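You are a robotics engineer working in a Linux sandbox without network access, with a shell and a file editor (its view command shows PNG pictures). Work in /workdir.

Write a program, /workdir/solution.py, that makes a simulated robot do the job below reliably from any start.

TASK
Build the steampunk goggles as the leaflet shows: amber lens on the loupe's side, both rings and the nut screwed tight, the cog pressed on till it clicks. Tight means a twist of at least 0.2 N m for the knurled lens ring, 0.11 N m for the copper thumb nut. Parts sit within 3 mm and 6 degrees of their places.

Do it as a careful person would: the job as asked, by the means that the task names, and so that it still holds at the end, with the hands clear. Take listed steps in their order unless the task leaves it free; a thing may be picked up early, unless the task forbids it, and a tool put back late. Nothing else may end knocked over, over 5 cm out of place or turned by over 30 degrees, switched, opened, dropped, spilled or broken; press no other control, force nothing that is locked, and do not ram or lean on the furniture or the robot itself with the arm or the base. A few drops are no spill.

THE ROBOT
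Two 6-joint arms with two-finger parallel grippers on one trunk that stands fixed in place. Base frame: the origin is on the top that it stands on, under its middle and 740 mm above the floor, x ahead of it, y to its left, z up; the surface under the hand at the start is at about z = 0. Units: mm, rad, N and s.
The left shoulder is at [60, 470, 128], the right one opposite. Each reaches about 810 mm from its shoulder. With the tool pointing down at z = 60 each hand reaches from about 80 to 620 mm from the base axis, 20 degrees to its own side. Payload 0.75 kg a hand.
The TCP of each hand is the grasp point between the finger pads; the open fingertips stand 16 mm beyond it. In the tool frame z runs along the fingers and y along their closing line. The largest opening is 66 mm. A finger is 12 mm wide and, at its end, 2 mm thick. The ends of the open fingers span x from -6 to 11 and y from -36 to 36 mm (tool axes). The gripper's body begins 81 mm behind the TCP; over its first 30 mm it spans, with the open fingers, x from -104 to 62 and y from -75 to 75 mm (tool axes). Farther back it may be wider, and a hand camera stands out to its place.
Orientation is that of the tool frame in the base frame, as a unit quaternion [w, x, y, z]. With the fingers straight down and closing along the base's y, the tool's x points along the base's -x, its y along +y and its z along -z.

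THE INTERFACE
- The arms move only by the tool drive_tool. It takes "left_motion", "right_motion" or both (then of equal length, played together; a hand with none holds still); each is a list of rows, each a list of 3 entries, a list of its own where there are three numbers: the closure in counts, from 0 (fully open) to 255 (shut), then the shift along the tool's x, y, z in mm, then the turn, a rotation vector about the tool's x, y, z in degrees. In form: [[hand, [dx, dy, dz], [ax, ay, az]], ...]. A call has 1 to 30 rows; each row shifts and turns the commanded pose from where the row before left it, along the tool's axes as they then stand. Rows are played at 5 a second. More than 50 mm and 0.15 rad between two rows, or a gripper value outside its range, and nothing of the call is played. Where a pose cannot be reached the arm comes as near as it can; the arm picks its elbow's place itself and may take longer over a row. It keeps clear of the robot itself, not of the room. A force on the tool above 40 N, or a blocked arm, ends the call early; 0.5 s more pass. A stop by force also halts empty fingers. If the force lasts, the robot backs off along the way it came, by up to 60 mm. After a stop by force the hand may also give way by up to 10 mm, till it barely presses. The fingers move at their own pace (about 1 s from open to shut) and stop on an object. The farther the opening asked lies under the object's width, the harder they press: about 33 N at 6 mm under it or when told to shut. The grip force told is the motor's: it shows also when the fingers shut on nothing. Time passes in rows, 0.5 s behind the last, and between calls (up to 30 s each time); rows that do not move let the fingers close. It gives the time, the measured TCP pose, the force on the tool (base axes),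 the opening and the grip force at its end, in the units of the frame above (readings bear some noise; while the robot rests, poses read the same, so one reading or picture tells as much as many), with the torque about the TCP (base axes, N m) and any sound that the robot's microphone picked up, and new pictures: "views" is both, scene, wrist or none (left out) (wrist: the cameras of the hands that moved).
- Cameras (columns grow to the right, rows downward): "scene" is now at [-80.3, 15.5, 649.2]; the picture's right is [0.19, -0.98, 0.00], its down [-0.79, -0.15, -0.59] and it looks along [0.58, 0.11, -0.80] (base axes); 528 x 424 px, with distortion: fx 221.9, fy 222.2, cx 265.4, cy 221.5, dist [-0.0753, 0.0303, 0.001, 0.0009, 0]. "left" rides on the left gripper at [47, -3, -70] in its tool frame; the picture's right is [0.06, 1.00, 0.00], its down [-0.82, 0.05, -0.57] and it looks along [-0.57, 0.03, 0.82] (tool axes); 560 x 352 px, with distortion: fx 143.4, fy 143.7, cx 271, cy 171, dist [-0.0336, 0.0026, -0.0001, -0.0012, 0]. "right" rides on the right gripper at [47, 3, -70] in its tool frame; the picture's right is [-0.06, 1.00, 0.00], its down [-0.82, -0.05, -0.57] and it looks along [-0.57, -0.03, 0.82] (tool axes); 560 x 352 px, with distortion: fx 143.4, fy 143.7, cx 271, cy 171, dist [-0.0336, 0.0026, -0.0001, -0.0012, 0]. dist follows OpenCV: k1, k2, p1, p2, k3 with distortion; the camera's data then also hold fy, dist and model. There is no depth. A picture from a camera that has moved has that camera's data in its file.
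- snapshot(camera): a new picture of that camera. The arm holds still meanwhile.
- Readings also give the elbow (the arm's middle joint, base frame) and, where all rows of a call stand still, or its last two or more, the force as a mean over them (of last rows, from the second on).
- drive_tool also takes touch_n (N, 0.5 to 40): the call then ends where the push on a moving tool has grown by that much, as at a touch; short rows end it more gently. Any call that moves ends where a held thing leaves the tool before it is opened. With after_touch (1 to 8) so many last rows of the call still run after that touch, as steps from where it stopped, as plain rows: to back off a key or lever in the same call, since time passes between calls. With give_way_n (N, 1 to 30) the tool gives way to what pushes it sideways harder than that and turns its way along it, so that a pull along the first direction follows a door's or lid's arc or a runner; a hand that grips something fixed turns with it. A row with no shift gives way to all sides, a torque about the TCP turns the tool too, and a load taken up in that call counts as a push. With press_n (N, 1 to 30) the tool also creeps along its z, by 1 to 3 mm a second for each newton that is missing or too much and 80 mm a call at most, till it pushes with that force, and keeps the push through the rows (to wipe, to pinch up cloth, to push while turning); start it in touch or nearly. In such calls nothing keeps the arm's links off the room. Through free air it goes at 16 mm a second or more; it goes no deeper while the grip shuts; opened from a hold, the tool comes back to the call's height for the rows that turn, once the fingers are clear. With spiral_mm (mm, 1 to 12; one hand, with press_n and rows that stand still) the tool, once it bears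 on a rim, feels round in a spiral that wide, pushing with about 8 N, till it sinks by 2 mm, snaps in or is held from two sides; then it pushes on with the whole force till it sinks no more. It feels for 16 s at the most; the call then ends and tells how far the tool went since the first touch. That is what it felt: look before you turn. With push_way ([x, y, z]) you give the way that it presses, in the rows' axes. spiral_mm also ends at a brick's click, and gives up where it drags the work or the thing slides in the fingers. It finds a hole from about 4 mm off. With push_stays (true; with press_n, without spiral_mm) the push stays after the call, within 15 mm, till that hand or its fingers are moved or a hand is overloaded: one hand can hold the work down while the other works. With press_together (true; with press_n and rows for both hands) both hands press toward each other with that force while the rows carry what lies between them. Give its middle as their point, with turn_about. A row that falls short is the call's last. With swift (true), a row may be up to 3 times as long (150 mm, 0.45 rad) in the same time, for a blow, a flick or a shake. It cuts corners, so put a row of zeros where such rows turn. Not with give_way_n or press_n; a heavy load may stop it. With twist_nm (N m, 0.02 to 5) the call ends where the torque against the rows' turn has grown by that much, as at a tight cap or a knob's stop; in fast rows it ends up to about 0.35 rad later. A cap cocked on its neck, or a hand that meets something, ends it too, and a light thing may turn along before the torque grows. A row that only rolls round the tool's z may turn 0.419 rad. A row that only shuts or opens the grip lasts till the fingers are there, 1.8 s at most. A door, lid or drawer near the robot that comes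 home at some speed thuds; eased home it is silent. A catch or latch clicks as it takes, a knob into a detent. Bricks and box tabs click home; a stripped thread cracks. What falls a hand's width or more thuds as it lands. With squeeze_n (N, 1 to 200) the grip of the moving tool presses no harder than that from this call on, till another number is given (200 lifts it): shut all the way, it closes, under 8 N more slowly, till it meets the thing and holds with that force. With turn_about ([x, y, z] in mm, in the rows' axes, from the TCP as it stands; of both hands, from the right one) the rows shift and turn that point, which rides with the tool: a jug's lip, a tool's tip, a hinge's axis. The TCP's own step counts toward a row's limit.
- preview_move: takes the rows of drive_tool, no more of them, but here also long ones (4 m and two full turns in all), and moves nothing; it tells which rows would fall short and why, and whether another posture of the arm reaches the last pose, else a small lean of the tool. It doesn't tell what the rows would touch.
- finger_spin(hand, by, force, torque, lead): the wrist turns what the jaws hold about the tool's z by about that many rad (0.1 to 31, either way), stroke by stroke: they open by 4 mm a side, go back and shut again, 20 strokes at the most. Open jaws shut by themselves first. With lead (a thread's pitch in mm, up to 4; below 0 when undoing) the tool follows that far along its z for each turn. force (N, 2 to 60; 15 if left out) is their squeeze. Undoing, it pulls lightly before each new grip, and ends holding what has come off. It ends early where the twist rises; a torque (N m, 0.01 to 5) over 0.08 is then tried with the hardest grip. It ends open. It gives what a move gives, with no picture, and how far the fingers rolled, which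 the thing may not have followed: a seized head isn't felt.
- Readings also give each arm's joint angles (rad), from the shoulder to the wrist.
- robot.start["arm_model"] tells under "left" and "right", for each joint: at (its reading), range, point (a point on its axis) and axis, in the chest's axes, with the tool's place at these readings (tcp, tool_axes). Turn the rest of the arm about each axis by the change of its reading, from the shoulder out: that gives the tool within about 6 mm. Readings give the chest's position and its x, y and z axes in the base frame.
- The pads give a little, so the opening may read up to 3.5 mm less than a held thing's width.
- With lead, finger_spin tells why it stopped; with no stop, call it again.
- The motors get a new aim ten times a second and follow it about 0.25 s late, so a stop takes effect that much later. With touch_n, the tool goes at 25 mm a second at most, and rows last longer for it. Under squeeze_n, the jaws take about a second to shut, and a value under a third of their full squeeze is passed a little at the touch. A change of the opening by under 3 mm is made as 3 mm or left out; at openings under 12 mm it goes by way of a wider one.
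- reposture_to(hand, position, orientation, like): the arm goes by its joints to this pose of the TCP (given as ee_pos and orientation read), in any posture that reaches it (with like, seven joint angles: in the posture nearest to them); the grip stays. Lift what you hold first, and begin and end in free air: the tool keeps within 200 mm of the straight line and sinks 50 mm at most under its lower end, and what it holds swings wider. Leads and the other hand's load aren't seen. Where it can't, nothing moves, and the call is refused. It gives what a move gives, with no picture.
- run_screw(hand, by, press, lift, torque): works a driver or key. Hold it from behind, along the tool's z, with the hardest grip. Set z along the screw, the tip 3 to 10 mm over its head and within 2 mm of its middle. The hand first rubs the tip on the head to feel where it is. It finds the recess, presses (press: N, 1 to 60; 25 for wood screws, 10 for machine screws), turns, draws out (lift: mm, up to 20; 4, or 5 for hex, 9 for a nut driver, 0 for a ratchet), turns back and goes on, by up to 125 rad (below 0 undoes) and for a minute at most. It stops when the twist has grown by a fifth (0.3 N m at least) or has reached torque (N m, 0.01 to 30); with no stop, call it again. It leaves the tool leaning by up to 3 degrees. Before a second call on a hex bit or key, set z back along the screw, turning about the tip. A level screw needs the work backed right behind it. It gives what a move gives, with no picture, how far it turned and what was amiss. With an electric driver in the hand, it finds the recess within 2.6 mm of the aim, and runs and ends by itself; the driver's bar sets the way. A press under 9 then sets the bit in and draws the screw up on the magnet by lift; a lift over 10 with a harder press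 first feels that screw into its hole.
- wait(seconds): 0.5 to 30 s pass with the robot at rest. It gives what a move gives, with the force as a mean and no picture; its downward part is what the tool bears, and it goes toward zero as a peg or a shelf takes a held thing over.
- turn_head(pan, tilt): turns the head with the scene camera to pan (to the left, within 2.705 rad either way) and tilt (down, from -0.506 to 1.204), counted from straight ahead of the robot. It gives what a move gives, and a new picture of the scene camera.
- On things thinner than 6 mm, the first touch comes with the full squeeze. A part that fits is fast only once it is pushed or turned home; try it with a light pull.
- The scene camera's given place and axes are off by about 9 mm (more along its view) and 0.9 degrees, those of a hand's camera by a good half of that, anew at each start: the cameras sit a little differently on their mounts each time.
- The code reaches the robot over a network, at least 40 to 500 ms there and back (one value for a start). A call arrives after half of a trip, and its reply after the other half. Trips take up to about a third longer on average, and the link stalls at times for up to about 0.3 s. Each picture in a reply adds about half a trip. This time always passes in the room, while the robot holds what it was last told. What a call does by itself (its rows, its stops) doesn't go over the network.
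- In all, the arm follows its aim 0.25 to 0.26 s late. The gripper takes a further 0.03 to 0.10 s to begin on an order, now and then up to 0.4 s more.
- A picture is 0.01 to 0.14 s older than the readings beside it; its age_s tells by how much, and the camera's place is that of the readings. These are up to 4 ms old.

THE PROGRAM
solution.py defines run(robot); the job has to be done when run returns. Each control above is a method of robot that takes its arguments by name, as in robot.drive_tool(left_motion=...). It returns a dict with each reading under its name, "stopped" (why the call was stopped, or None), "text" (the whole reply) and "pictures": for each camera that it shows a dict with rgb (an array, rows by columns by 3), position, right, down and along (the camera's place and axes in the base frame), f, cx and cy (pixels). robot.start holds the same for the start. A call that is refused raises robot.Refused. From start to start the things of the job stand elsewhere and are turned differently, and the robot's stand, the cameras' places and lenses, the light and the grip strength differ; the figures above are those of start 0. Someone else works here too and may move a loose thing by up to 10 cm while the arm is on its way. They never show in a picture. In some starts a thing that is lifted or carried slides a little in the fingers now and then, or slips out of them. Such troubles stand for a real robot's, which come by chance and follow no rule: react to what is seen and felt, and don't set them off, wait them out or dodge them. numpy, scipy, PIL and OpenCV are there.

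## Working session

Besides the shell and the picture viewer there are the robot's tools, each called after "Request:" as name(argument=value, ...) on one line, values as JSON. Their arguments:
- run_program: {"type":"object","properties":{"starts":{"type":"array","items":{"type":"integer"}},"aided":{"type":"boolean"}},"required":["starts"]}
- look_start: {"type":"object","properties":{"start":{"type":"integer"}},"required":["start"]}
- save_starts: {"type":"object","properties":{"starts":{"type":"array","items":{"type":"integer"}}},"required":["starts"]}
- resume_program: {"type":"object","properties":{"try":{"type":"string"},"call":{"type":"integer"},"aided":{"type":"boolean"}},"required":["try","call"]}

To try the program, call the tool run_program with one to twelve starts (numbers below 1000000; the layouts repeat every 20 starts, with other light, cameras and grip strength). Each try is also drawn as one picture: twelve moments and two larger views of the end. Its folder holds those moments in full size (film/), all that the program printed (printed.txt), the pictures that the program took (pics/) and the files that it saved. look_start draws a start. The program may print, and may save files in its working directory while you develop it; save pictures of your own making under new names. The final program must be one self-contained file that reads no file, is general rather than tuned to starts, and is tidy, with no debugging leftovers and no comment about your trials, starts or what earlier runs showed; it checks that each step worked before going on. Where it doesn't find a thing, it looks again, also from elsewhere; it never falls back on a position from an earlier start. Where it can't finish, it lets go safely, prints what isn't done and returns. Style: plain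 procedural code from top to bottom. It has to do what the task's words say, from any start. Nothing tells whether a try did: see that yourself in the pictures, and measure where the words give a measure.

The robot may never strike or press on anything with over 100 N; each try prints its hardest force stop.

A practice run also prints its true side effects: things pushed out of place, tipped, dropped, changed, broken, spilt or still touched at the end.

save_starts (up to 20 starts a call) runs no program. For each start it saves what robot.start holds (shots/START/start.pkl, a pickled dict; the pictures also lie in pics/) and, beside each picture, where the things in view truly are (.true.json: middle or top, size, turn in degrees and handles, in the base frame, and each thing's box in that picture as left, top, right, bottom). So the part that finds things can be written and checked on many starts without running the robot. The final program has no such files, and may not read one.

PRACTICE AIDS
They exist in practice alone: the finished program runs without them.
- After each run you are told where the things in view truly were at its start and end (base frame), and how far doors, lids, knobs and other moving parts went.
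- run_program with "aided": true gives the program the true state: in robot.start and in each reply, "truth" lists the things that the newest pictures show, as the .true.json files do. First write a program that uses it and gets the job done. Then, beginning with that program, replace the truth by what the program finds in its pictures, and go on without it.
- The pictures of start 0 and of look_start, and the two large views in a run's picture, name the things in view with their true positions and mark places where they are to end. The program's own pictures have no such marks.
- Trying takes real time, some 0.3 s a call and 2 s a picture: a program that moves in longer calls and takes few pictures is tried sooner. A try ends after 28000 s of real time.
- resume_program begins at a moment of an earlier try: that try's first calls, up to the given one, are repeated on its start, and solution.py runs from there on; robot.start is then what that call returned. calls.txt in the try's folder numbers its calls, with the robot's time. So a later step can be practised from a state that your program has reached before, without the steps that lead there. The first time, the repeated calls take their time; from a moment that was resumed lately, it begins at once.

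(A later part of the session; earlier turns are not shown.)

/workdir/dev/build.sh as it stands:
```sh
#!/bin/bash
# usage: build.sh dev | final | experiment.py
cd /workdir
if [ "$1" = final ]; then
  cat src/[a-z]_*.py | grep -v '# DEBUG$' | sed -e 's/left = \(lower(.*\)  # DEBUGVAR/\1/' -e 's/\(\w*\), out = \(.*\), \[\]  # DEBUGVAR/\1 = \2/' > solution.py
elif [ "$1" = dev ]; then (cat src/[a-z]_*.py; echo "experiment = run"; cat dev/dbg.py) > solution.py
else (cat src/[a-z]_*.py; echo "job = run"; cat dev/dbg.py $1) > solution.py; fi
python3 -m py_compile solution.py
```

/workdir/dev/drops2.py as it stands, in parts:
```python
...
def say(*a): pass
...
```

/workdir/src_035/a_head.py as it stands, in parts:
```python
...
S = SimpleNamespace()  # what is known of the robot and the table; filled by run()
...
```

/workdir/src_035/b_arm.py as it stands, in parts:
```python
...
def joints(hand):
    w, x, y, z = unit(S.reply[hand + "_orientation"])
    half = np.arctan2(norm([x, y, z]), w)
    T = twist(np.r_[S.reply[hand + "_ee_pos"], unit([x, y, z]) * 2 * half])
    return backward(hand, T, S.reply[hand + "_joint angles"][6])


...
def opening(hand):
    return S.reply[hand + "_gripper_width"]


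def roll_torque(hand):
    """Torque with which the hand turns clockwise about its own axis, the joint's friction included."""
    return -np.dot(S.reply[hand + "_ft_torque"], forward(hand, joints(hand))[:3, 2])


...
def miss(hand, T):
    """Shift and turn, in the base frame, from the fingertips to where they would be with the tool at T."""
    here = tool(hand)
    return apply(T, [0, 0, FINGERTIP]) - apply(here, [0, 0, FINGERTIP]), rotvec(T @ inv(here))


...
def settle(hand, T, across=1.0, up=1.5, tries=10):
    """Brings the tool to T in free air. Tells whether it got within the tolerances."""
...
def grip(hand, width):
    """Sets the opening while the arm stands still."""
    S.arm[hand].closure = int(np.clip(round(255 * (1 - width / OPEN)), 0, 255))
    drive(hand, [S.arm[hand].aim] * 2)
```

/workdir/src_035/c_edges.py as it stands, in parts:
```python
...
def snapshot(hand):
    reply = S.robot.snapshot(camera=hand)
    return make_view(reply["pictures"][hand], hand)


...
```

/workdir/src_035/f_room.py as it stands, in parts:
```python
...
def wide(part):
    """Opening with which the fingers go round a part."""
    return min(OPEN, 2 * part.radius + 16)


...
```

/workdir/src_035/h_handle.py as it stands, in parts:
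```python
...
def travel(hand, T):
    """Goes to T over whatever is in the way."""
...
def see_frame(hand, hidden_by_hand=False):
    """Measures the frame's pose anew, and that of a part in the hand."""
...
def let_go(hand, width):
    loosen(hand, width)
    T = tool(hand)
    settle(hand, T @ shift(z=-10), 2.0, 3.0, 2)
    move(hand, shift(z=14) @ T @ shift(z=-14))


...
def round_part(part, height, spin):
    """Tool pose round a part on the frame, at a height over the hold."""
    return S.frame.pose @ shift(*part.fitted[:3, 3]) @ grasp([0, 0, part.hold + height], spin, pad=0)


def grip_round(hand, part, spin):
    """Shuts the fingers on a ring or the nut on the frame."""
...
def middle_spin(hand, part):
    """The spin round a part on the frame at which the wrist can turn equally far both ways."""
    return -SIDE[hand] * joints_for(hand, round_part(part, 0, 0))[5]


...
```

```bash
cd /workdir && for f in runs/0{24,26,28,35}*/debug.txt; do echo -n "$(echo $f | cut -c6-17) "; awk '/cog seen/{s=$0; getline; print s, $0}' $f | sed -e 's/  */ /g; s/\[ /[/g; s/ \]/]/g; s/F\[.*M\[[^]]*\]//' | cut -c1-170; done; ls runs/035_start262
```

```text
024_start200 024_start201 1118s cog seen [1.8 0.1 -0.11 -0.39 0.07 0.01] 0.36 1129s gripped [0.39 0.07 0.51]  w20.4 g27.0 []
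1224s cog seen [-0.25 4.6 -0.15 -0.04 -0. 0.] 0.3 Looking again: the cog is not where it was.
1317s cog seen [0.65 -0.36 -0.2 -0.22 0.12 0.] 0.42 1331s gripped [0.04 -1.24 -0.58]  w12.9 g27.4 []
1485s cog seen [-0.42 0.8 0.13 -0.09 0.13 -0.02] 0.4 1494s gripped [-0.23 0.32 -0.79]  w12.7 g27.1 []
1643s cog seen [0.58 -0.36 0.05 -0.16 -0.03 -0.01] 0.33 1647s gripped [0.58 0.71 1.09]  w21.1 g27.3 []
1743s cog seen [0.12 -0.25 -0.02 -0.23 0.07 -0.01] 0.37 1760s gripped [0.58 -0.06 -1.23]  w12.7 g27.3 []
024_start202 024_start203 1269s cog seen [-0.46 0.2 1.42 -4.3 2.24 0.03] 0.44 1278s gripped [-0.07 -0.38 -0.45]  w13.0 g32.9 []
1306s cog seen [-2.43 0.19 1.41 -0.06 -0.34 0.] 0.52 1313s gripped [0.53 0.62 0.31]  w12.7 g33.1 []
024_start205 1056s cog seen [1.82 1.96 0.33 -0.41 -0.15 0.04] 0.59 1061s gripped [0.97 -1.42 1.4]  w20.2 g30.0 []
1150s cog seen [0.2 -0.2 0.33 -0.25 -0.04 -0.04] 0.56 1157s gripped [-0.22 0.22 -0.74]  w12.7 g30.2 []
024_start207 647s cog seen [0.94 -0.15 0.29 -0.06 -0.56 0.04] 0.53 652s gripped [-0.26 0.22 -0.16]  w13.1 g33.5 []
1421s cog seen [-0.11 -0.13 -0.35 0.15 0.25 0.] 0.59 1430s gripped [-0.79 0.06 -1.23]  w12.5 g32.8 []
024_start209 024_start213 1297s cog seen [-2.16 2.38 0.23 -0.06 0.36 -0.01] 0.44 1303s gripped [0.19 0.26 -0.74]  w12.9 g30.0 []
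024_start216 024_start219 1151s cog seen [0.35 0.6 0.46 0.12 -0.25 -0.02] 0.47 1157s gripped [0.52 -0.04 0.24]  w12.8 g27.2 []
026_start220 026_start222 026_start224 026_start226 026_start228 026_start229 026_start230 1520s cog seen [-1.45 1.24 0.26 -0.49 0.02 0.01] 0.51 1531s gripped [0.19 -0.49 -0.17]  w12.8 g32.9 []
026_start231 026_start232 026_start234 1219s cog seen [0.46 0.55 0.62 -0.19 -0. 0.] 0.56 1227s gripped [-0.71 -0.31 -0.77]  w12.9 g33.0 []
026_start235 026_start236 028_start240 1248s cog seen [0.98 0.11 0.79 -0.01 -0.06 -0.] 0.59 1252s gripped [0.1 0.83 1.63]  w12.8 g27.1 []
028_start241 778s cog seen [0.25 -0.12 -0.94 -0.13 -0. -0.01] 0.52 784s gripped [-0.18 -0.29 0.52]  w12.8 g33.2 []
1203s cog seen [-0.59 -0.72 -0.46 0.47 0.12 -0.01] 0.5 1214s gripped [0.01 -0.8 -0.23]  w12.5 g33.4 []
028_start243 1252s cog seen [0.91 0.95 1.26 -3.25 -1.13 -0.01] 0.49 1260s gripped [0.16 -0.38 -0.97]  w13.0 g32.6 []
1294s cog seen [0.24 0.8 0.06 0.3 0.11 -0.01] 0.49 1310s gripped [0.8 -1.31 2.69]  w20.4 g32.8 []
1479s cog seen [-2.65 1.48 0.3 0.16 0.05 0.] 0.36 1487s gripped [-0.25 0.85 -0.02]  w12.9 g33.1 []
028_start245 941s cog seen [0.51 0.64 1.08 0.02 0.04 -0.] 0.41 948s gripped [-0.08 0.8 -0.4]  w12.7 g21.5 []
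028_start248 1334s cog seen [0.09 0.53 -0.18 -0.39 -0.06 0.] 0.55 1342s gripped [0.03 -0.21 -0.05]  w12.8 g26.1 []
028_start252 922s cog seen [0.44 0.38 -0.06 -0.23 0.05 -0.01] 0.68 927s gripped [-0.12 0.56 0.41]  w12.5 g27.8 []
028_start256 1170s cog seen [-0.09 0.88 -0.7 -1.59 2.12 -0.] 0.48 1180s gripped [0.04 0.32 -0.3]  w12.6 g32.9 []
1212s cog seen [-8.73 0.24 -0.27 -0.57 -0.19 -0.03] 0.55 1226s gripped [-0.32 -0.69 -0.55]  w12.9 g32.7 []
028_start259 938s cog seen [3.37 -2.75 -0.62 -0.18 0.19 0.] 0.25 938s TROUBLE the cog is not where it was
1027s cog seen [0.19 0.1 0.98 -0.11 -0.34 -0.] 0.46 1032s gripped [-0.27 -0.03 0.08]  w13.0 g28.8 []
035_start262 950s cog seen [0.19 1.19 0.64 0.32 0.09 -0.03] 0.42 955s gripped [0.64 -0.62 -0.17]  w12.6 g33.2 []
035_start264 1528s cog seen [0.28 1.18 -0.36 -0.15 0.35 -0.02] 0.51 1535s gripped [-0.3 0.48 0.1]  w13.0 g33.0 []
035_start266 1088s cog seen [-0.55 1.22 0.85 -0.62 -0.22 0.01] 0.6 1097s gripped [0.17 -0.23 -0.35]  w12.6 g25.0 []
035_start267 310s cog seen [1.03 0.13 0.37 0.71 -0.26 0.03] 0.52 317s gripped [0.68 0.18 1.51]  w20.3 g33.1 []
410s cog seen [0.47 0.06 0.57 0.61 -0.24 0.02] 0.53 414s gripped [1.18 1.08 0.71]  w12.5 g33.3 []
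1240s cog seen [0.21 0.26 0.88 0.17 -0.06 -0.] 0.56 1245s gripped [1.48 -0.61 1.81]  w13.0 g33.0 []
035_start269 1072s cog seen [0.21 0.29 -0.39 0.19 -0.06 0.02] 0.6 1078s gripped [-0.62 0.06 0.74]  w12.7 g33.7 []
035_start270 1149s cog seen [-0.25 2.3 2.32 -2.57 0.99 -0.03] 0.42 1157s gripped [-0.21 -1.48 -0.52]  w12.9 g33.1 []
035_start271 1122s cog seen [0.97 0.04 -0.07 -0.02 -0.26 -0.01] 0.58 1127s gripped [0.97 -0.57 1.35]  w20.5 g28.2 []
1230s cog seen [0.33 0.15 -0.57 0.2 -0.14 0.01] 0.54 1238s gripped [-0.09 0.48 -0.71]  w13.0 g28.6 []
035_start273 1006s cog seen [0.35 1.67 -0.88 -0.06 -0.17 -0.01] 0.67 1012s gripped [0.78 0.47 0.27]  w20.2 g32.8 []
1098s cog seen [0.64 0.73 -0.81 0.13 -0.21 0.01] 0.69 1107s gripped [1.27 -0.59 -0.73]  w13.0 g33.4 []
035_start275 1084s cog seen [1.42 2.06 -0.2 -0.37 0.38 0.01] 0.51 1088s gripped [0.25 0.66 0.52]  w12.7 g33.2 []
035_start277 1387s cog seen [1.02 0.94 0.6 -0.25 -0.07 -0.01] 0.45 1396s gripped [-0.47 0.17 -0.62]  w12.9 g23.4 []
calls.txt
debug.txt
film
film.png
log.pkl
pics
printed.txt
solution.py
```

```bash
cd /workdir && cat > dev/x11.py <<'E'
JOB = (("fit", "spacer"), ("fit", "loupe"), ("fit", "nut"), ("screw", "nut"))
_twist_to = twist_to
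def true_yaw(hand):
    r = S.robot.snapshot(camera=hand); tr = r.get('truth', [])
    n = [t for t in tr if 'nut' in t['name']]; f = [t for t in tr if t['name'] == 'goggle frame']; l = [t for t in tr if t['name'] == 'swing loupe']
    return (round((n[0]['yaw'] - f[0]['yaw']) % 360, 1) if n and f else None, round((l[0]['yaw'] - f[0]['yaw']) % 360, 1) if l and f else None, n[0]['centre'][2] if n else None)
def twist_to(hand, part, spin, push):
    _twist_to(hand, part, spin, push)
    if part.turned > 36.4:
        say('TW', round(part.turned, 2), round(roll_torque(hand) - np.percentile(part.twists, 40), 3), true_yaw(hand), round(np.degrees(joints(hand)[5]), 1), opening(hand), S.reply[hand + '_grip_force'], miss(hand, round_part(part, 0, spin))[0])
_screw = screw
def screw(hand, part):
    _screw(hand, part)
    say('FAST', true_yaw(hand))
    base = np.percentile(part.twists, 40)
    middle = middle_spin(hand, part)
    for k in range(2):
        spin = middle + 1.0
        grip(hand, wide(part))
        travel(hand, round_part(part, part.height + 6, spin))
        see_frame(hand)
        settle(hand, round_part(part, part.height, spin), 1.0, 2.0)
        grip_round(hand, part, spin)
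        say('MORE', true_yaw(hand))
        for _ in range(12):
            spin -= 0.1; part.turned += 0.1
            twist_to(hand, part, spin, 3)
        let_go(hand, 2 * part.radius + 5)
        say('OPEN', true_yaw(hand))
def experiment(robot):
    job(robot)
E
dev/build.sh dev/x11.py
```

```text
(no output)
```

Request:
run_program(starts=[277,245,266,262], aided=true)

```text
start 277: the program ran to its end; ended at 810 s after 518 calls; force stops 0; side effects: none; picture: runs/036_start277/film.png
truly, at the start (base frame, mm): goggle frame middle [350.0, -98.0, 37.0], turned 1.0 degrees; green goggle lens middle [276.0, 69.0, 15.0], turned -170.0 degrees; amber goggle lens middle [198.0, 151.0, 14.0], turned -76.0 degrees; black loupe spacer middle [369.0, -195.0, 22.0], turned 134.0 degrees; swing loupe middle [245.0, -191.0, 13.0], turned 25.0 degrees; knurled lens ring middle [332.0, 297.0, 14.0], turned 94.0 degrees; knurled lens ring middle [238.0, 268.0, 16.0], turned -77.0 degrees; copper thumb nut middle [298.0, -327.0, 16.0], turned -113.0 degrees; silver brow cog middle [211.0, -290.0, 16.0], turned 150.0 degrees; goggles project board middle [270.0, -25.0, 11.0], turned -90.0 degrees; goggles leaflet middle [580.0, -25.0, 133.0], turned -90.0 degrees
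truly, at the end (base frame, mm): goggle frame middle [251.0, -15.0, 38.0], turned -69.0 degrees; green goggle lens middle [277.0, 70.0, 15.0], turned -170.0 degrees; amber goggle lens middle [199.0, 152.0, 14.0], turned -76.0 degrees; black loupe spacer middle [301.0, -84.0, 37.0], turned 150.0 degrees; swing loupe middle [279.0, -66.0, 54.0], turned 140.0 degrees; knurled lens ring middle [333.0, 299.0, 14.0], turned 94.0 degrees; knurled lens ring middle [239.0, 269.0, 16.0], turned -77.0 degrees; copper thumb nut middle [301.0, -83.0, 65.0], turned -143.0 degrees; silver brow cog middle [211.0, -289.0, 16.0], turned 150.0 degrees; art brush middle [575.0, 649.0, 126.0], turned -162.0 degrees; art brush middle [582.0, 640.0, 125.0], turned -176.0 degrees; tall glass middle [597.0, 653.0, 75.0], turned 90.0 degrees
Trouble: the nut is not where it was.
The goggles are built.

start 245: the program ran to its end; ended at 569 s after 425 calls; force stops 0; side effects: none; picture: runs/036_start245/film.png
truly, at the start (base frame, mm): goggle frame middle [220.0, 25.0, 38.0], turned -90.0 degrees; green goggle lens middle [294.0, 89.0, 14.0], turned 162.0 degrees; amber goggle lens middle [205.0, 252.0, 14.0], turned -141.0 degrees; black loupe spacer middle [375.0, -5.0, 13.0], turned 142.0 degrees; swing loupe middle [183.0, -276.0, 13.0], turned 150.0 degrees; knurled lens ring middle [312.0, 283.0, 16.0], turned 40.0 degrees; knurled lens ring middle [104.0, 302.0, 13.0], turned 156.0 degrees; copper thumb nut middle [275.0, -265.0, 16.0], turned 145.0 degrees; silver brow cog middle [144.0, 77.0, 16.0], turned 120.0 degrees; goggles project board middle [220.0, 25.0, 11.0], turned -90.0 degrees; goggles leaflet middle [514.0, 97.0, 133.0], turned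 -92.0 degrees; art brush middle [532.0, 690.0, 125.0], turned -176.0 degrees; art brush middle [525.0, 699.0, 126.0], turned -162.0 degrees
truly, at the end (base frame, mm): goggle frame middle [217.0, 25.0, 38.0], turned -91.0 degrees; green goggle lens middle [295.0, 90.0, 14.0], turned 162.0 degrees; amber goggle lens middle [205.0, 253.0, 14.0], turned -141.0 degrees; black loupe spacer middle [237.0, -58.0, 37.0], turned 33.0 degrees; swing loupe middle [228.0, -32.0, 54.0], turned 109.0 degrees; knurled lens ring middle [312.0, 284.0, 16.0], turned 40.0 degrees; knurled lens ring middle [103.0, 303.0, 13.0], turned 157.0 degrees; copper thumb nut middle [237.0, -58.0, 65.0], turned 112.0 degrees; silver brow cog middle [144.0, 78.0, 16.0], turned 120.0 degrees; ball of twine middle [545.0, -655.0, 35.0], turned 90.0 degrees; goggles leaflet middle [514.0, 97.0, 133.0], turned -92.0 degrees
The goggles are built.

start 266: the program ran to its end; ended at 702 s after 480 calls; force stops 0; side effects: none; picture: runs/036_start266/film.png
truly, at the start (base frame, mm): goggle frame middle [299.0, -80.0, 38.0], turned -140.0 degrees; green goggle lens middle [295.0, 193.0, 14.0], turned 167.0 degrees; amber goggle lens middle [209.0, 93.0, 14.0], turned 104.0 degrees; black loupe spacer middle [313.0, -218.0, 22.0], turned -22.0 degrees; swing loupe middle [219.0, -289.0, 13.0], turned -72.0 degrees; knurled lens ring middle [306.0, 288.0, 16.0], turned -169.0 degrees; knurled lens ring middle [194.0, 284.0, 15.0], turned -45.0 degrees; copper thumb nut middle [306.0, -288.0, 16.0], turned -48.0 degrees; silver brow cog middle [150.0, -146.0, 7.0], turned 13.0 degrees; goggles leaflet middle [559.0, 25.0, 133.0], turned -93.0 degrees; goggles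 project board middle [270.0, -25.0, 11.0], turned -90.0 degrees
truly, at the end (base frame, mm): goggle frame middle [263.0, 28.0, 38.0], turned -85.0 degrees; green goggle lens middle [295.0, 193.0, 14.0], turned 167.0 degrees; amber goggle lens middle [208.0, 93.0, 14.0], turned 104.0 degrees; black loupe spacer middle [292.0, -51.0, 37.0], turned -20.0 degrees; swing loupe middle [284.0, -25.0, 54.0], turned 104.0 degrees; knurled lens ring middle [306.0, 290.0, 15.0], turned -169.0 degrees; knurled lens ring middle [192.0, 284.0, 14.0], turned -47.0 degrees; copper thumb nut middle [291.0, -52.0, 65.0], turned -73.0 degrees; silver brow cog middle [150.0, -146.0, 7.0], turned 13.0 degrees; art brush middle [575.0, 649.0, 126.0], turned -162.0 degrees; art brush middle [582.0, 640.0, 125.0], turned -176.0 degrees; tall glass middle [596.0, 654.0, 75.0], turned 90.0 degrees
Trouble: the right hand was held up on the nut: stopped in row 3 (right hand): the held thing left the tool; the commanded pose is now the measured one.
The goggles are built.

start 262: the program ran to its end; ended at 582 s after 426 calls; force stops 0; side effects: none; picture: runs/036_start262/film.png
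truly, at the start (base frame, mm): goggle frame middle [220.0, 25.0, 38.0], turned -90.0 degrees; green goggle lens middle [371.0, -33.0, 5.0], turned -80.0 degrees; amber goggle lens middle [154.0, 209.0, 14.0], turned -122.0 degrees; black loupe spacer middle [283.0, -33.0, 22.0], turned -137.0 degrees; swing loupe middle [181.0, -205.0, 13.0], turned -88.0 degrees; knurled lens ring middle [308.0, 256.0, 16.0], turned 18.0 degrees; knurled lens ring middle [170.0, 290.0, 16.0], turned -90.0 degrees; copper thumb nut middle [338.0, -209.0, 7.0], turned 178.0 degrees; silver brow cog middle [128.0, -192.0, 16.0], turned 21.0 degrees; goggles leaflet middle [524.0, 38.0, 133.0], turned -88.0 degrees; goggles project board middle [220.0, 25.0, 11.0], turned -90.0 degrees
truly, at the end (base frame, mm): goggle frame middle [222.0, 25.0, 38.0], turned -89.0 degrees; green goggle lens middle [371.0, -33.0, 5.0], turned -80.0 degrees; amber goggle lens middle [154.0, 210.0, 14.0], turned -122.0 degrees; black loupe spacer middle [245.0, -56.0, 37.0], turned -135.0 degrees; swing loupe middle [236.0, -31.0, 54.0], turned 110.0 degrees; knurled lens ring middle [308.0, 257.0, 16.0], turned 18.0 degrees; knurled lens ring middle [170.0, 291.0, 16.0], turned -90.0 degrees; copper thumb nut middle [245.0, -56.0, 65.0], turned 150.0 degrees; silver brow cog middle [128.0, -191.0, 16.0], turned 21.0 degrees; ball of twine middle [545.0, -655.0, 35.0], turned 90.0 degrees; tall glass middle [547.0, 703.0, 75.0], turned 90.0 degrees
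The goggles are built.
```

```bash
cd /workdir; for r in 277 245 266 262; do echo == $r; grep -E " TW |FAST|MORE|OPEN|TROUBLE|regrip" runs/036_start$r/debug.txt | awk '/TW/{f=1} f' | sed -e 's/  */ /g; s/\[ /[/g; s/ \]/]/g; s/F\[.*M\[[^]]*\]//' | cut -c1-110; done
```

```text
== 277
666s TW 36.6 0.039 (38.0, 210.0, 65.0) 48.2 20.5 23.1 [0.35 -0.59 1.23]
669s TW 36.9 -0.038 (21.0, 210.0, 65.0) 65.4 20.5 23.2 [0.16 -0.9 1.33]
671s TW 37.2 -0.01 (4.0, 210.0, 65.0) 82.7 20.5 23.4 [0.03 -1.24 1.44]
673s TW 37.5 -0.013 (347.0, 210.0, 65.0) 99.8 20.5 23.1 [-0.04 -1.45 1.46]
675s TW 37.8 -0.004 (331.0, 211.0, 65.0) 117.0 20.5 22.8 [0. -1.41 1.62]
678s TW 38.1 0.08 (318.0, 210.0, 65.0) 134.0 20.5 22.9 [-0.07 -1.32 1.83]
679s TW 38.2 0.139 (313.0, 210.0, 65.0) 139.6 20.5 23.2 [-0.03 -1.24 1.63]
681s TW 38.3 0.095 (309.0, 210.0, 65.0) 145.4 20.5 23.0 [0.19 -1.12 1.92]
683s TW 38.4 0.159 (305.0, 210.0, 65.0) 151.3 20.5 22.6 [0.24 -1.45 1.72]
685s TW 38.5 0.209 (305.0, 210.0, 65.0) 156.8 20.9 22.8 [0.04 -2.2 1.77]
699s regrip [0.17 -0.44 -0.79]  w20.5 g22.6 []
700s TW 38.6 0.162 (304.0, 210.0, 65.0) -151.9 20.5 23.0 [-0.17 -0.56 -0.26]
702s TW 38.7 0.177 (303.0, 210.0, 65.0) -146.2 20.5 22.8 [-0.8 -1.04 -0.29]
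704s TW 38.8 0.163 (302.0, 209.0, 65.0) -140.7 20.9 22.9 [-1.01 -0.95 -0.29]
710s FAST (302.0, 209.0, 65.0)
723s regrip [0.44 -0.09 0.45]  w20.5 g23.0 []
723s MORE (303.0, 210.0, 65.0)
725s TW 38.9 0.153 (302.0, 210.0, 65.0) -51.5 20.9 23.2 [0.65 0.34 1.29]
727s TW 39.0 0.111 (302.0, 210.0, 65.0) -45.9 20.9 23.0 [0.65 0.07 1.62]
728s TW 39.1 0.071 (302.0, 210.0, 65.0) -39.8 20.9 23.3 [0.76 -0.44 1.63]
730s TW 39.2 0.022 (302.0, 210.0, 65.0) -34.1 20.5 23.1 [0.77 -0.39 1.96]
732s TW 39.3 0.091 (302.0, 210.0, 65.0) -28.5 20.5 23.0 [0.52 0.06 1.81]
734s TW 39.4 0.199 (301.0, 210.0, 65.0) -23.1 20.5 22.4 [0.77 0.94 2.11]
736s TW 39.5 0.146 (300.0, 210.0, 65.0) -17.5 20.9 22.9 [0.73 1.89 1.87]
737s TW 39.6 0.088 (300.0, 210.0, 65.0) -10.9 20.5 23.5 [-0.59 1.76 2.07]
739s TW 39.7 0.171 (300.0, 210.0, 65.0) -5.9 20.1 22.6 [-0.37 2.17 2.]
741s TW 39.8 0.083 (299.0, 209.0, 65.0) -0.1 20.1 23.0 [-0.38 2.87 2.1]
743s TW 39.9 0.067 (299.0, 210.0, 65.0) 5.8 19.8 23.3 [-0.76 2.92 2.15]
745s TW 40.0 -0.093 (299.0, 210.0, 65.0) 11.9 18.6 23.3 [-2.27 1.78 2.1]
750s OPEN (299.0, 210.0, 65.0)
762s regrip [-0.59 -0.67 -0.03]  w20.5 g22.9 []
762s MORE (300.0, 210.0, 65.0)
764s TW 40.1 0.195 (299.0, 210.0, 65.0) -54.7 20.5 23.4 [-0.6 0.34 0.21]
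766s TW 40.2 0.179 (298.0, 210.0, 65.0) -49.2 20.9 23.1 [-0.51 1.52 0.17]
767s TW 40.3 0.058 (298.0, 210.0, 65.0) -43.2 20.5 23.1 [-0.47 2.48 0.35]
769s TW 40.4 0.014 (298.0, 210.0, 65.0) -37.5 20.1 22.7 [-0.86 3.52 0.43]
771s TW 40.5 0.174 (297.0, 209.0, 65.0) -32.2 20.1 23.0 [-1.37 3.72 0.42]
773s TW 40.6 0.127 (297.0, 210.0, 65.0) -26.2 19.8 23.4 [-2.21 4.24 0.4]
775s TW 40.7 -0.058 (297.0, 210.0, 65.0) -20.1 18.6 22.8 [-2.96 4.72 0.51]
777s TW 40.8 -0.075 (296.0, 209.0, 65.0) -14.2 17.9 22.6 [-3.27 4.82 0.61]
779s TW 40.9 0.319 (294.0, 209.0, 65.0) -9.6 17.9 23.3 [-3.32 4.7 0.63]
780s TW 41.0 0.265 (289.0, 209.0, 65.0) -3.4 17.9 23.0 [-2.55 4.26 0.6]
782s TW 41.1 0.26 (288.0, 209.0, 65.0) 2.3 18.2 22.8 [-1.98 3.08 0.73]
784s TW 41.2 0.329 (286.0, 209.0, 65.0) 7.7 18.6 22.8 [-1.88 2.08 0.68]
790s OPEN (286.0, 209.0, 65.0)
== 245
457s TW 36.6 0.04 (306.0, 202.0, 65.0) 51.7 20.5 22.5 [-1.31 -0.62 0.53]
459s TW 36.9 0.03 (289.0, 202.0, 65.0) 69.1 20.5 22.5 [-1.32 -0.41 0.52]
461s TW 37.2 0.041 (272.0, 202.0, 65.0) 86.2 20.5 21.4 [-1.23 -0.2 0.52]
462s TW 37.5 -0.01 (254.0, 201.0, 65.0) 103.4 20.5 21.7 [-1.09 0.01 0.53]
464s TW 37.8 0.042 (237.0, 201.0, 65.0) 120.3 20.5 21.6 [-0.98 0.1 0.63]
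466s TW 38.1 0.141 (220.0, 201.0, 65.0) 137.5 20.5 22.4 [-0.89 0.14 0.63]
467s TW 38.2 0.141 (215.0, 201.0, 65.0) 143.3 20.5 22.3 [-0.77 0.11 0.64]
468s TW 38.3 0.161 (212.0, 201.0, 65.0) 148.9 20.8 21.9 [-0.77 -0.2 0.74]
470s TW 38.4 0.142 (211.0, 201.0, 65.0) 154.7 21.1 22.0 [-0.64 -0.15 0.83]
471s TW 38.5 0.101 (211.0, 201.0, 65.0) 160.4 21.1 22.3 [-0.55 -0.16 1.03]
484s regrip [-0.26 -0.13 -0.47]  w20.5 g21.6 []
485s TW 38.6 0.173 (211.0, 201.0, 65.0) -149.5 20.8 21.7 [0.01 -0. -0.58]
491s FAST (210.0, 201.0, 65.0)
502s regrip [0.23 1.01 0.75]  w20.8 g22.0 []
502s MORE (210.0, 201.0, 65.0)
504s TW 38.7 0.09 (210.0, 201.0, 65.0) -51.1 21.1 22.0 [0.5 0.62 0.94]
505s TW 38.8 0.072 (210.0, 201.0, 65.0) -45.5 20.8 22.5 [0.79 0.02 1.06]
506s TW 38.9 -0.001 (210.0, 201.0, 65.0) -39.8 20.8 21.9 [0.67 0.15 1.15]
508s TW 39.0 0.17 (210.0, 201.0, 65.0) -34.2 20.5 22.4 [0.57 0.37 1.25]
509s TW 39.1 0.151 (209.0, 201.0, 65.0) -28.4 20.5 21.7 [0.28 1.13 1.22]
510s TW 39.2 0.219 (209.0, 201.0, 65.0) -23.3 20.8 21.9 [0.26 1.94 1.63]
512s TW 39.3 0.071 (208.0, 201.0, 65.0) -17.0 20.5 22.7 [0.65 3.01 1.62]
513s TW 39.4 0.166 (208.0, 201.0, 65.0) -11.4 20.3 21.6 [0.82 3.69 1.81]
514s TW 39.5 0.058 (208.0, 201.0, 65.0) -5.9 20.5 22.0 [0.84 3.14 1.42]
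516s TW 39.6 0.059 (208.0, 201.0, 65.0) 0.1 20.5 22.5 [-0.17 2.05 1.72]
517s TW 39.7 0.198 (208.0, 201.0, 65.0) 5.4 20.8 21.6 [-0.23 1.47 2.05]
518s TW 39.8 -0.003 (207.0, 201.0, 65.0) 11.6 20.8 22.2 [-0.34 1.9 1.64]
523s OPEN (208.0, 201.0, 65.0)
536s regrip [0.37 -0.26 -0.89]  w20.8 g22.6 []
536s MORE (207.0, 201.0, 65.0)
537s TW 39.9 0.13 (207.0, 201.0, 65.0) -52.2 21.1 21.8 [0.34 -0.23 -0.81]
539s TW 40.0 0.123 (207.0, 201.0, 65.0) -46.6 21.1 22.0 [0.4 -0.33 -0.71]
540s TW 40.1 0.049 (207.0, 201.0, 65.0) -40.7 20.8 21.7 [0.36 -0.43 -0.62]
541s TW 40.2 0.112 (207.0, 201.0, 65.0) -34.9 20.5 22.2 [0.41 -0.53 -0.51]
543s TW 40.3 0.118 (206.0, 201.0, 65.0) -29.6 20.5 22.3 [0.24 0.12 -0.43]
544s TW 40.4 0.239 (206.0, 201.0, 65.0) -23.7 20.8 22.6 [0.13 1.13 -0.23]
545s TW 40.5 0.201 (206.0, 201.0, 65.0) -18.1 20.8 21.9 [0.24 2.12 -0.25]
546s TW 40.6 0.102 (205.0, 201.0, 65.0) -11.9 20.5 22.1 [0.51 3.01 -0.27]
548s TW 40.7 0.216 (204.0, 200.0, 65.0) -6.6 20.3 21.6 [0.51 3.77 -0.27]
549s TW 40.8 0.065 (204.0, 201.0, 65.0) -0.5 20.3 21.7 [0.63 3.65 -0.27]
550s TW 40.9 0.107 (204.0, 201.0, 65.0) 5.0 20.3 21.8 [0.06 2.43 -0.35]
552s TW 41.0 0.158 (204.0, 201.0, 65.0) 10.5 20.5 22.1 [0.2 2.14 -0.34]
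556s OPEN (203.0, 200.0, 65.0)
== 266
570s TW 36.6 -0.036 (118.0, 191.0, 66.0) 52.4 20.7 24.8 [-0.15 0.86 3.9]
573s TW 36.9 0.008 (101.0, 191.0, 66.0) 69.5 20.7 24.7 [-0.19 1.06 3.79]
574s TW 37.2 0.019 (84.0, 191.0, 66.0) 86.7 20.7 24.8 [-0.04 1.26 3.7]
577s TW 37.5 0.06 (67.0, 190.0, 67.0) 103.8 20.7 24.7 [-0.06 1.29 3.59]
579s TW 37.8 0.067 (50.0, 190.0, 67.0) 120.8 20.7 25.4 [0.03 1.38 3.39]
581s TW 38.1 0.075 (33.0, 190.0, 67.0) 138.2 20.7 25.4 [0.57 1.36 3.25]
582s TW 38.2 0.108 (27.0, 190.0, 67.0) 143.6 20.7 25.0 [0.68 1.23 3.07]
584s TW 38.3 0.159 (23.0, 190.0, 67.0) 149.3 20.7 25.4 [1.12 1.03 2.97]
586s TW 38.4 0.178 (19.0, 190.0, 68.0) 155.0 20.7 25.3 [2.24 0.63 2.69]
587s TW 38.5 0.103 (19.0, 190.0, 68.0) 160.9 20.7 25.1 [2.05 -0.21 2.51]
602s regrip [-0.16 -0.14 -0.91]  w20.4 g24.5 []
603s TW 38.6 0.169 (19.0, 190.0, 68.0) -147.6 20.4 24.8 [-0.05 -0.05 0.36]
605s TW 38.7 0.156 (19.0, 190.0, 66.0) -141.9 20.7 25.0 [-0.31 0.2 2.24]
610s FAST (18.0, 190.0, 69.0)
628s regrip [-0.14 0.25 0.28]  w20.4 g25.1 []
628s MORE (19.0, 190.0, 69.0)
629s TW 38.8 0.123 (18.0, 190.0, 67.0) -51.4 20.7 25.4 [0.1 0.6 2.13]
631s TW 38.9 0.131 (18.0, 190.0, 69.0) -45.5 20.7 25.1 [-0.35 -0.65 0.49]
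633s TW 39.0 0.107 (17.0, 190.0, 68.0) -40.1 20.7 25.3 [0.19 -0.91 1.79]
634s TW 39.1 0.033 (17.0, 190.0, 65.0) -33.8 20.7 25.0 [0.38 -0.14 4.21]
636s TW 39.2 0.053 (17.0, 190.0, 66.0) -28.7 20.4 24.4 [0.31 -0.48 3.87]
638s TW 39.3 0.196 (16.0, 190.0, 66.0) -23.0 20.7 24.6 [1.22 -0.03 3.35]
639s TW 39.4 0.225 (16.0, 189.0, 66.0) -17.2 20.7 24.6 [1.46 -0.89 3.18]
641s TW 39.5 0.119 (16.0, 190.0, 67.0) -11.4 21.1 24.9 [1.68 -0.65 2.97]
643s TW 39.6 0.051 (15.0, 189.0, 67.0) -5.2 20.7 24.9 [1.49 -0.34 2.76]
644s TW 39.7 0.058 (15.0, 189.0, 67.0) 0.3 20.7 25.5 [1.17 -0.35 2.66]
646s TW 39.8 0.151 (16.0, 190.0, 67.0) 5.9 20.4 24.9 [1.37 -0.49 2.48]
648s TW 39.9 0.17 (15.0, 190.0, 67.0) 11.5 20.7 24.5 [0.77 -1.33 2.5]
653s OPEN (15.0, 190.0, 69.0)
665s regrip [-0.32 1.01 0.49]  w20.4 g24.8 []
665s MORE (15.0, 190.0, 69.0)
666s TW 40.0 0.188 (15.0, 190.0, 68.0) -50.6 20.4 24.6 [-0.17 1.46 1.78]
668s TW 40.1 0.222 (14.0, 190.0, 67.0) -44.3 20.7 24.7 [-0.87 2.25 2.53]
670s TW 40.2 0.165 (14.0, 190.0, 68.0) -38.6 20.7 25.1 [-0.74 2.83 1.83]
672s TW 40.3 0.083 (13.0, 190.0, 68.0) -33.0 20.4 24.9 [-2.89 3.58 1.04]
673s TW 40.4 0.106 (12.0, 189.0, 67.0) -27.2 20.1 24.6 [-3.58 4.86 2.19]
675s TW 40.5 -0.007 (13.0, 190.0, 68.0) -21.2 19.7 24.6 [-4.52 5.72 2.04]
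676s TW 40.6 0.025 (12.0, 189.0, 68.0) -15.7 19.0 25.4 [-5.34 5.89 1.65]
678s TW 40.7 0.056 (12.0, 190.0, 68.0) -10.0 18.4 25.1 [-5.82 6.41 1.74]
680s TW 40.8 0.174 (13.0, 190.0, 68.0) -4.4 18.0 25.1 [-6.12 6.85 2.11]
682s TROUBLE the right hand was held up on the nut: stopped in row 3 (right hand): the held thing left the too
== 262
461s TW 36.6 -0.018 (357.0, 200.0, 65.0) 50.3 20.6 32.7 [-0.24 -0.71 0.67]
462s TW 36.9 -0.027 (339.0, 200.0, 65.0) 67.9 20.6 33.1 [-0.46 -0.5 0.57]
464s TW 37.2 -0.003 (322.0, 200.0, 65.0) 85.3 20.6 33.1 [-0.33 -0.34 0.58]
466s TW 37.5 0.067 (306.0, 200.0, 65.0) 102.1 20.4 32.8 [-0.27 -0.13 0.76]
468s TW 37.8 0.074 (289.0, 199.0, 65.0) 118.9 20.6 33.0 [-0.03 -0.02 0.78]
470s TW 38.1 0.122 (272.0, 199.0, 65.0) 136.1 20.4 32.8 [0.18 -0.07 0.99]
471s TW 38.2 0.113 (268.0, 199.0, 65.0) 141.9 20.4 32.8 [0.36 -0.27 1.08]
472s TW 38.3 0.143 (264.0, 199.0, 65.0) 147.5 20.2 33.1 [0.49 -0.56 1.09]
474s TW 38.4 0.255 (259.0, 199.0, 65.0) 152.9 20.2 32.7 [0.4 -0.72 1.08]
475s TW 38.5 0.188 (254.0, 199.0, 65.0) 159.1 20.2 33.0 [0.43 -0.79 1.06]
493s regrip [-0.02 -1.03 -0.62]  w20.7 g32.6 []
494s TW 38.6 0.165 (254.0, 199.0, 65.0) -150.1 20.7 32.7 [-0.12 -1.05 -0.42]
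499s FAST (254.0, 199.0, 65.0)
510s regrip [-0.78 1.28 0.84]  w20.2 g33.4 []
510s MORE (254.0, 199.0, 65.0)
511s TW 38.7 0.182 (253.0, 199.0, 65.0) -51.8 20.2 33.5 [-0.53 0.85 0.92]
512s TW 38.8 0.268 (252.0, 199.0, 65.0) -46.2 20.4 32.8 [-0.43 0.7 1.22]
514s TW 38.9 0.295 (247.0, 199.0, 65.0) -40.6 20.4 32.9 [-0.23 0.86 1.12]
515s TW 39.0 0.342 (246.0, 199.0, 65.0) -35.0 20.6 33.3 [-0.23 1.45 1.42]
517s TW 39.1 0.161 (245.0, 199.0, 65.0) -29.0 20.6 32.8 [0.11 2.32 1.54]
518s TW 39.2 0.119 (245.0, 199.0, 65.0) -23.0 20.2 32.8 [0.59 3.24 1.34]
519s TW 39.3 0.261 (244.0, 199.0, 65.0) -17.4 20.1 33.1 [0.79 4.07 1.54]
521s TW 39.4 0.293 (244.0, 199.0, 65.0) -11.7 19.7 32.7 [1.19 4.74 1.65]
522s TW 39.5 0.136 (244.0, 199.0, 65.0) -5.7 19.4 33.1 [1.6 5.57 1.65]
524s TW 39.6 0.007 (243.0, 199.0, 65.0) 0.5 18.9 33.1 [1.52 5.64 1.96]
525s TW 39.7 0.042 (243.0, 199.0, 65.0) 5.5 18.4 33.0 [1.59 5.82 1.85]
526s TW 39.8 0.163 (242.0, 199.0, 65.0) 11.2 17.9 33.1 [0.87 5.84 1.94]
531s OPEN (242.0, 199.0, 65.0)
543s regrip [0.17 -0.31 0.41]  w20.7 g32.8 []
543s MORE (243.0, 200.0, 65.0)
544s TW 39.9 0.161 (243.0, 199.0, 65.0) -54.0 20.7 33.1 [0.02 0.02 0.69]
545s TW 40.0 -0.016 (243.0, 199.0, 65.0) -47.7 20.4 32.9 [0.14 0.23 0.9]
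547s TW 40.1 0.177 (243.0, 199.0, 65.0) -42.4 20.2 33.0 [-0.08 0.32 1.29]
548s TW 40.2 0.324 (242.0, 199.0, 65.0) -36.7 20.4 33.3 [-0.07 0.73 1.4]
550s TW 40.3 0.394 (241.0, 199.0, 65.0) -31.1 20.6 33.1 [0.19 1.47 1.19]
551s TW 40.4 0.114 (241.0, 199.0, 65.0) -24.8 20.4 32.7 [0.58 2.77 1.4]
552s TW 40.5 0.219 (241.0, 199.0, 65.0) -19.4 20.1 32.8 [0.88 3.31 1.4]
554s TW 40.6 0.34 (240.0, 199.0, 65.0) -13.7 20.1 33.4 [1.18 4.04 1.6]
555s TW 40.7 0.122 (239.0, 198.0, 65.0) -7.7 20.2 32.7 [1.3 3.96 1.61]
557s TW 40.8 0.276 (239.0, 198.0, 65.0) -2.2 20.2 32.9 [0.99 2.89 1.7]
558s TW 40.9 0.127 (239.0, 199.0, 65.0) 3.6 20.1 32.7 [1.51 3.12 1.71]
559s TW 41.0 0.158 (239.0, 199.0, 65.0) 9.5 19.6 32.6 [1.82 3.55 1.61]
564s OPEN (239.0, 199.0, 65.0)
```

```bash
cd /workdir && ls && cat dev/build.sh && wc -l src/*.py && diff -r src src_035 && echo same
```

```text
__pycache__
cache
dev
pics
runs
shots
solution.py
src
src_024
src_026
src_028
src_029
src_032
src_035
start0
v
#!/bin/bash
# usage: build.sh dev | final | experiment.py
cd /workdir
if [ "$1" = final ]; then
  cat src/[a-z]_*.py | grep -v '# DEBUG$' | sed -e 's/left = \(lower(.*\)  # DEBUGVAR/\1/' -e 's/\(\w*\), out = \(.*\), \[\]  # DEBUGVAR/\1 = \2/' > solution.py
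elif [ "$1" = dev ]; then (cat src/[a-z]_*.py; echo "experiment = run"; cat dev/dbg.py) > solution.py
else (cat src/[a-z]_*.py; echo "job = run"; cat dev/dbg.py $1) > solution.py; fi
python3 -m py_compile solution.py
   91 src/a_head.py
  232 src/b_arm.py
  205 src/c_edges.py
  159 src/d_calib.py
  101 src/e_shapes.py
  338 src/f_room.py
  230 src/g_find.py
  478 src/h_handle.py
  124 src/i_fallen.py
   90 src/z_run.py
 2048 total
same
```

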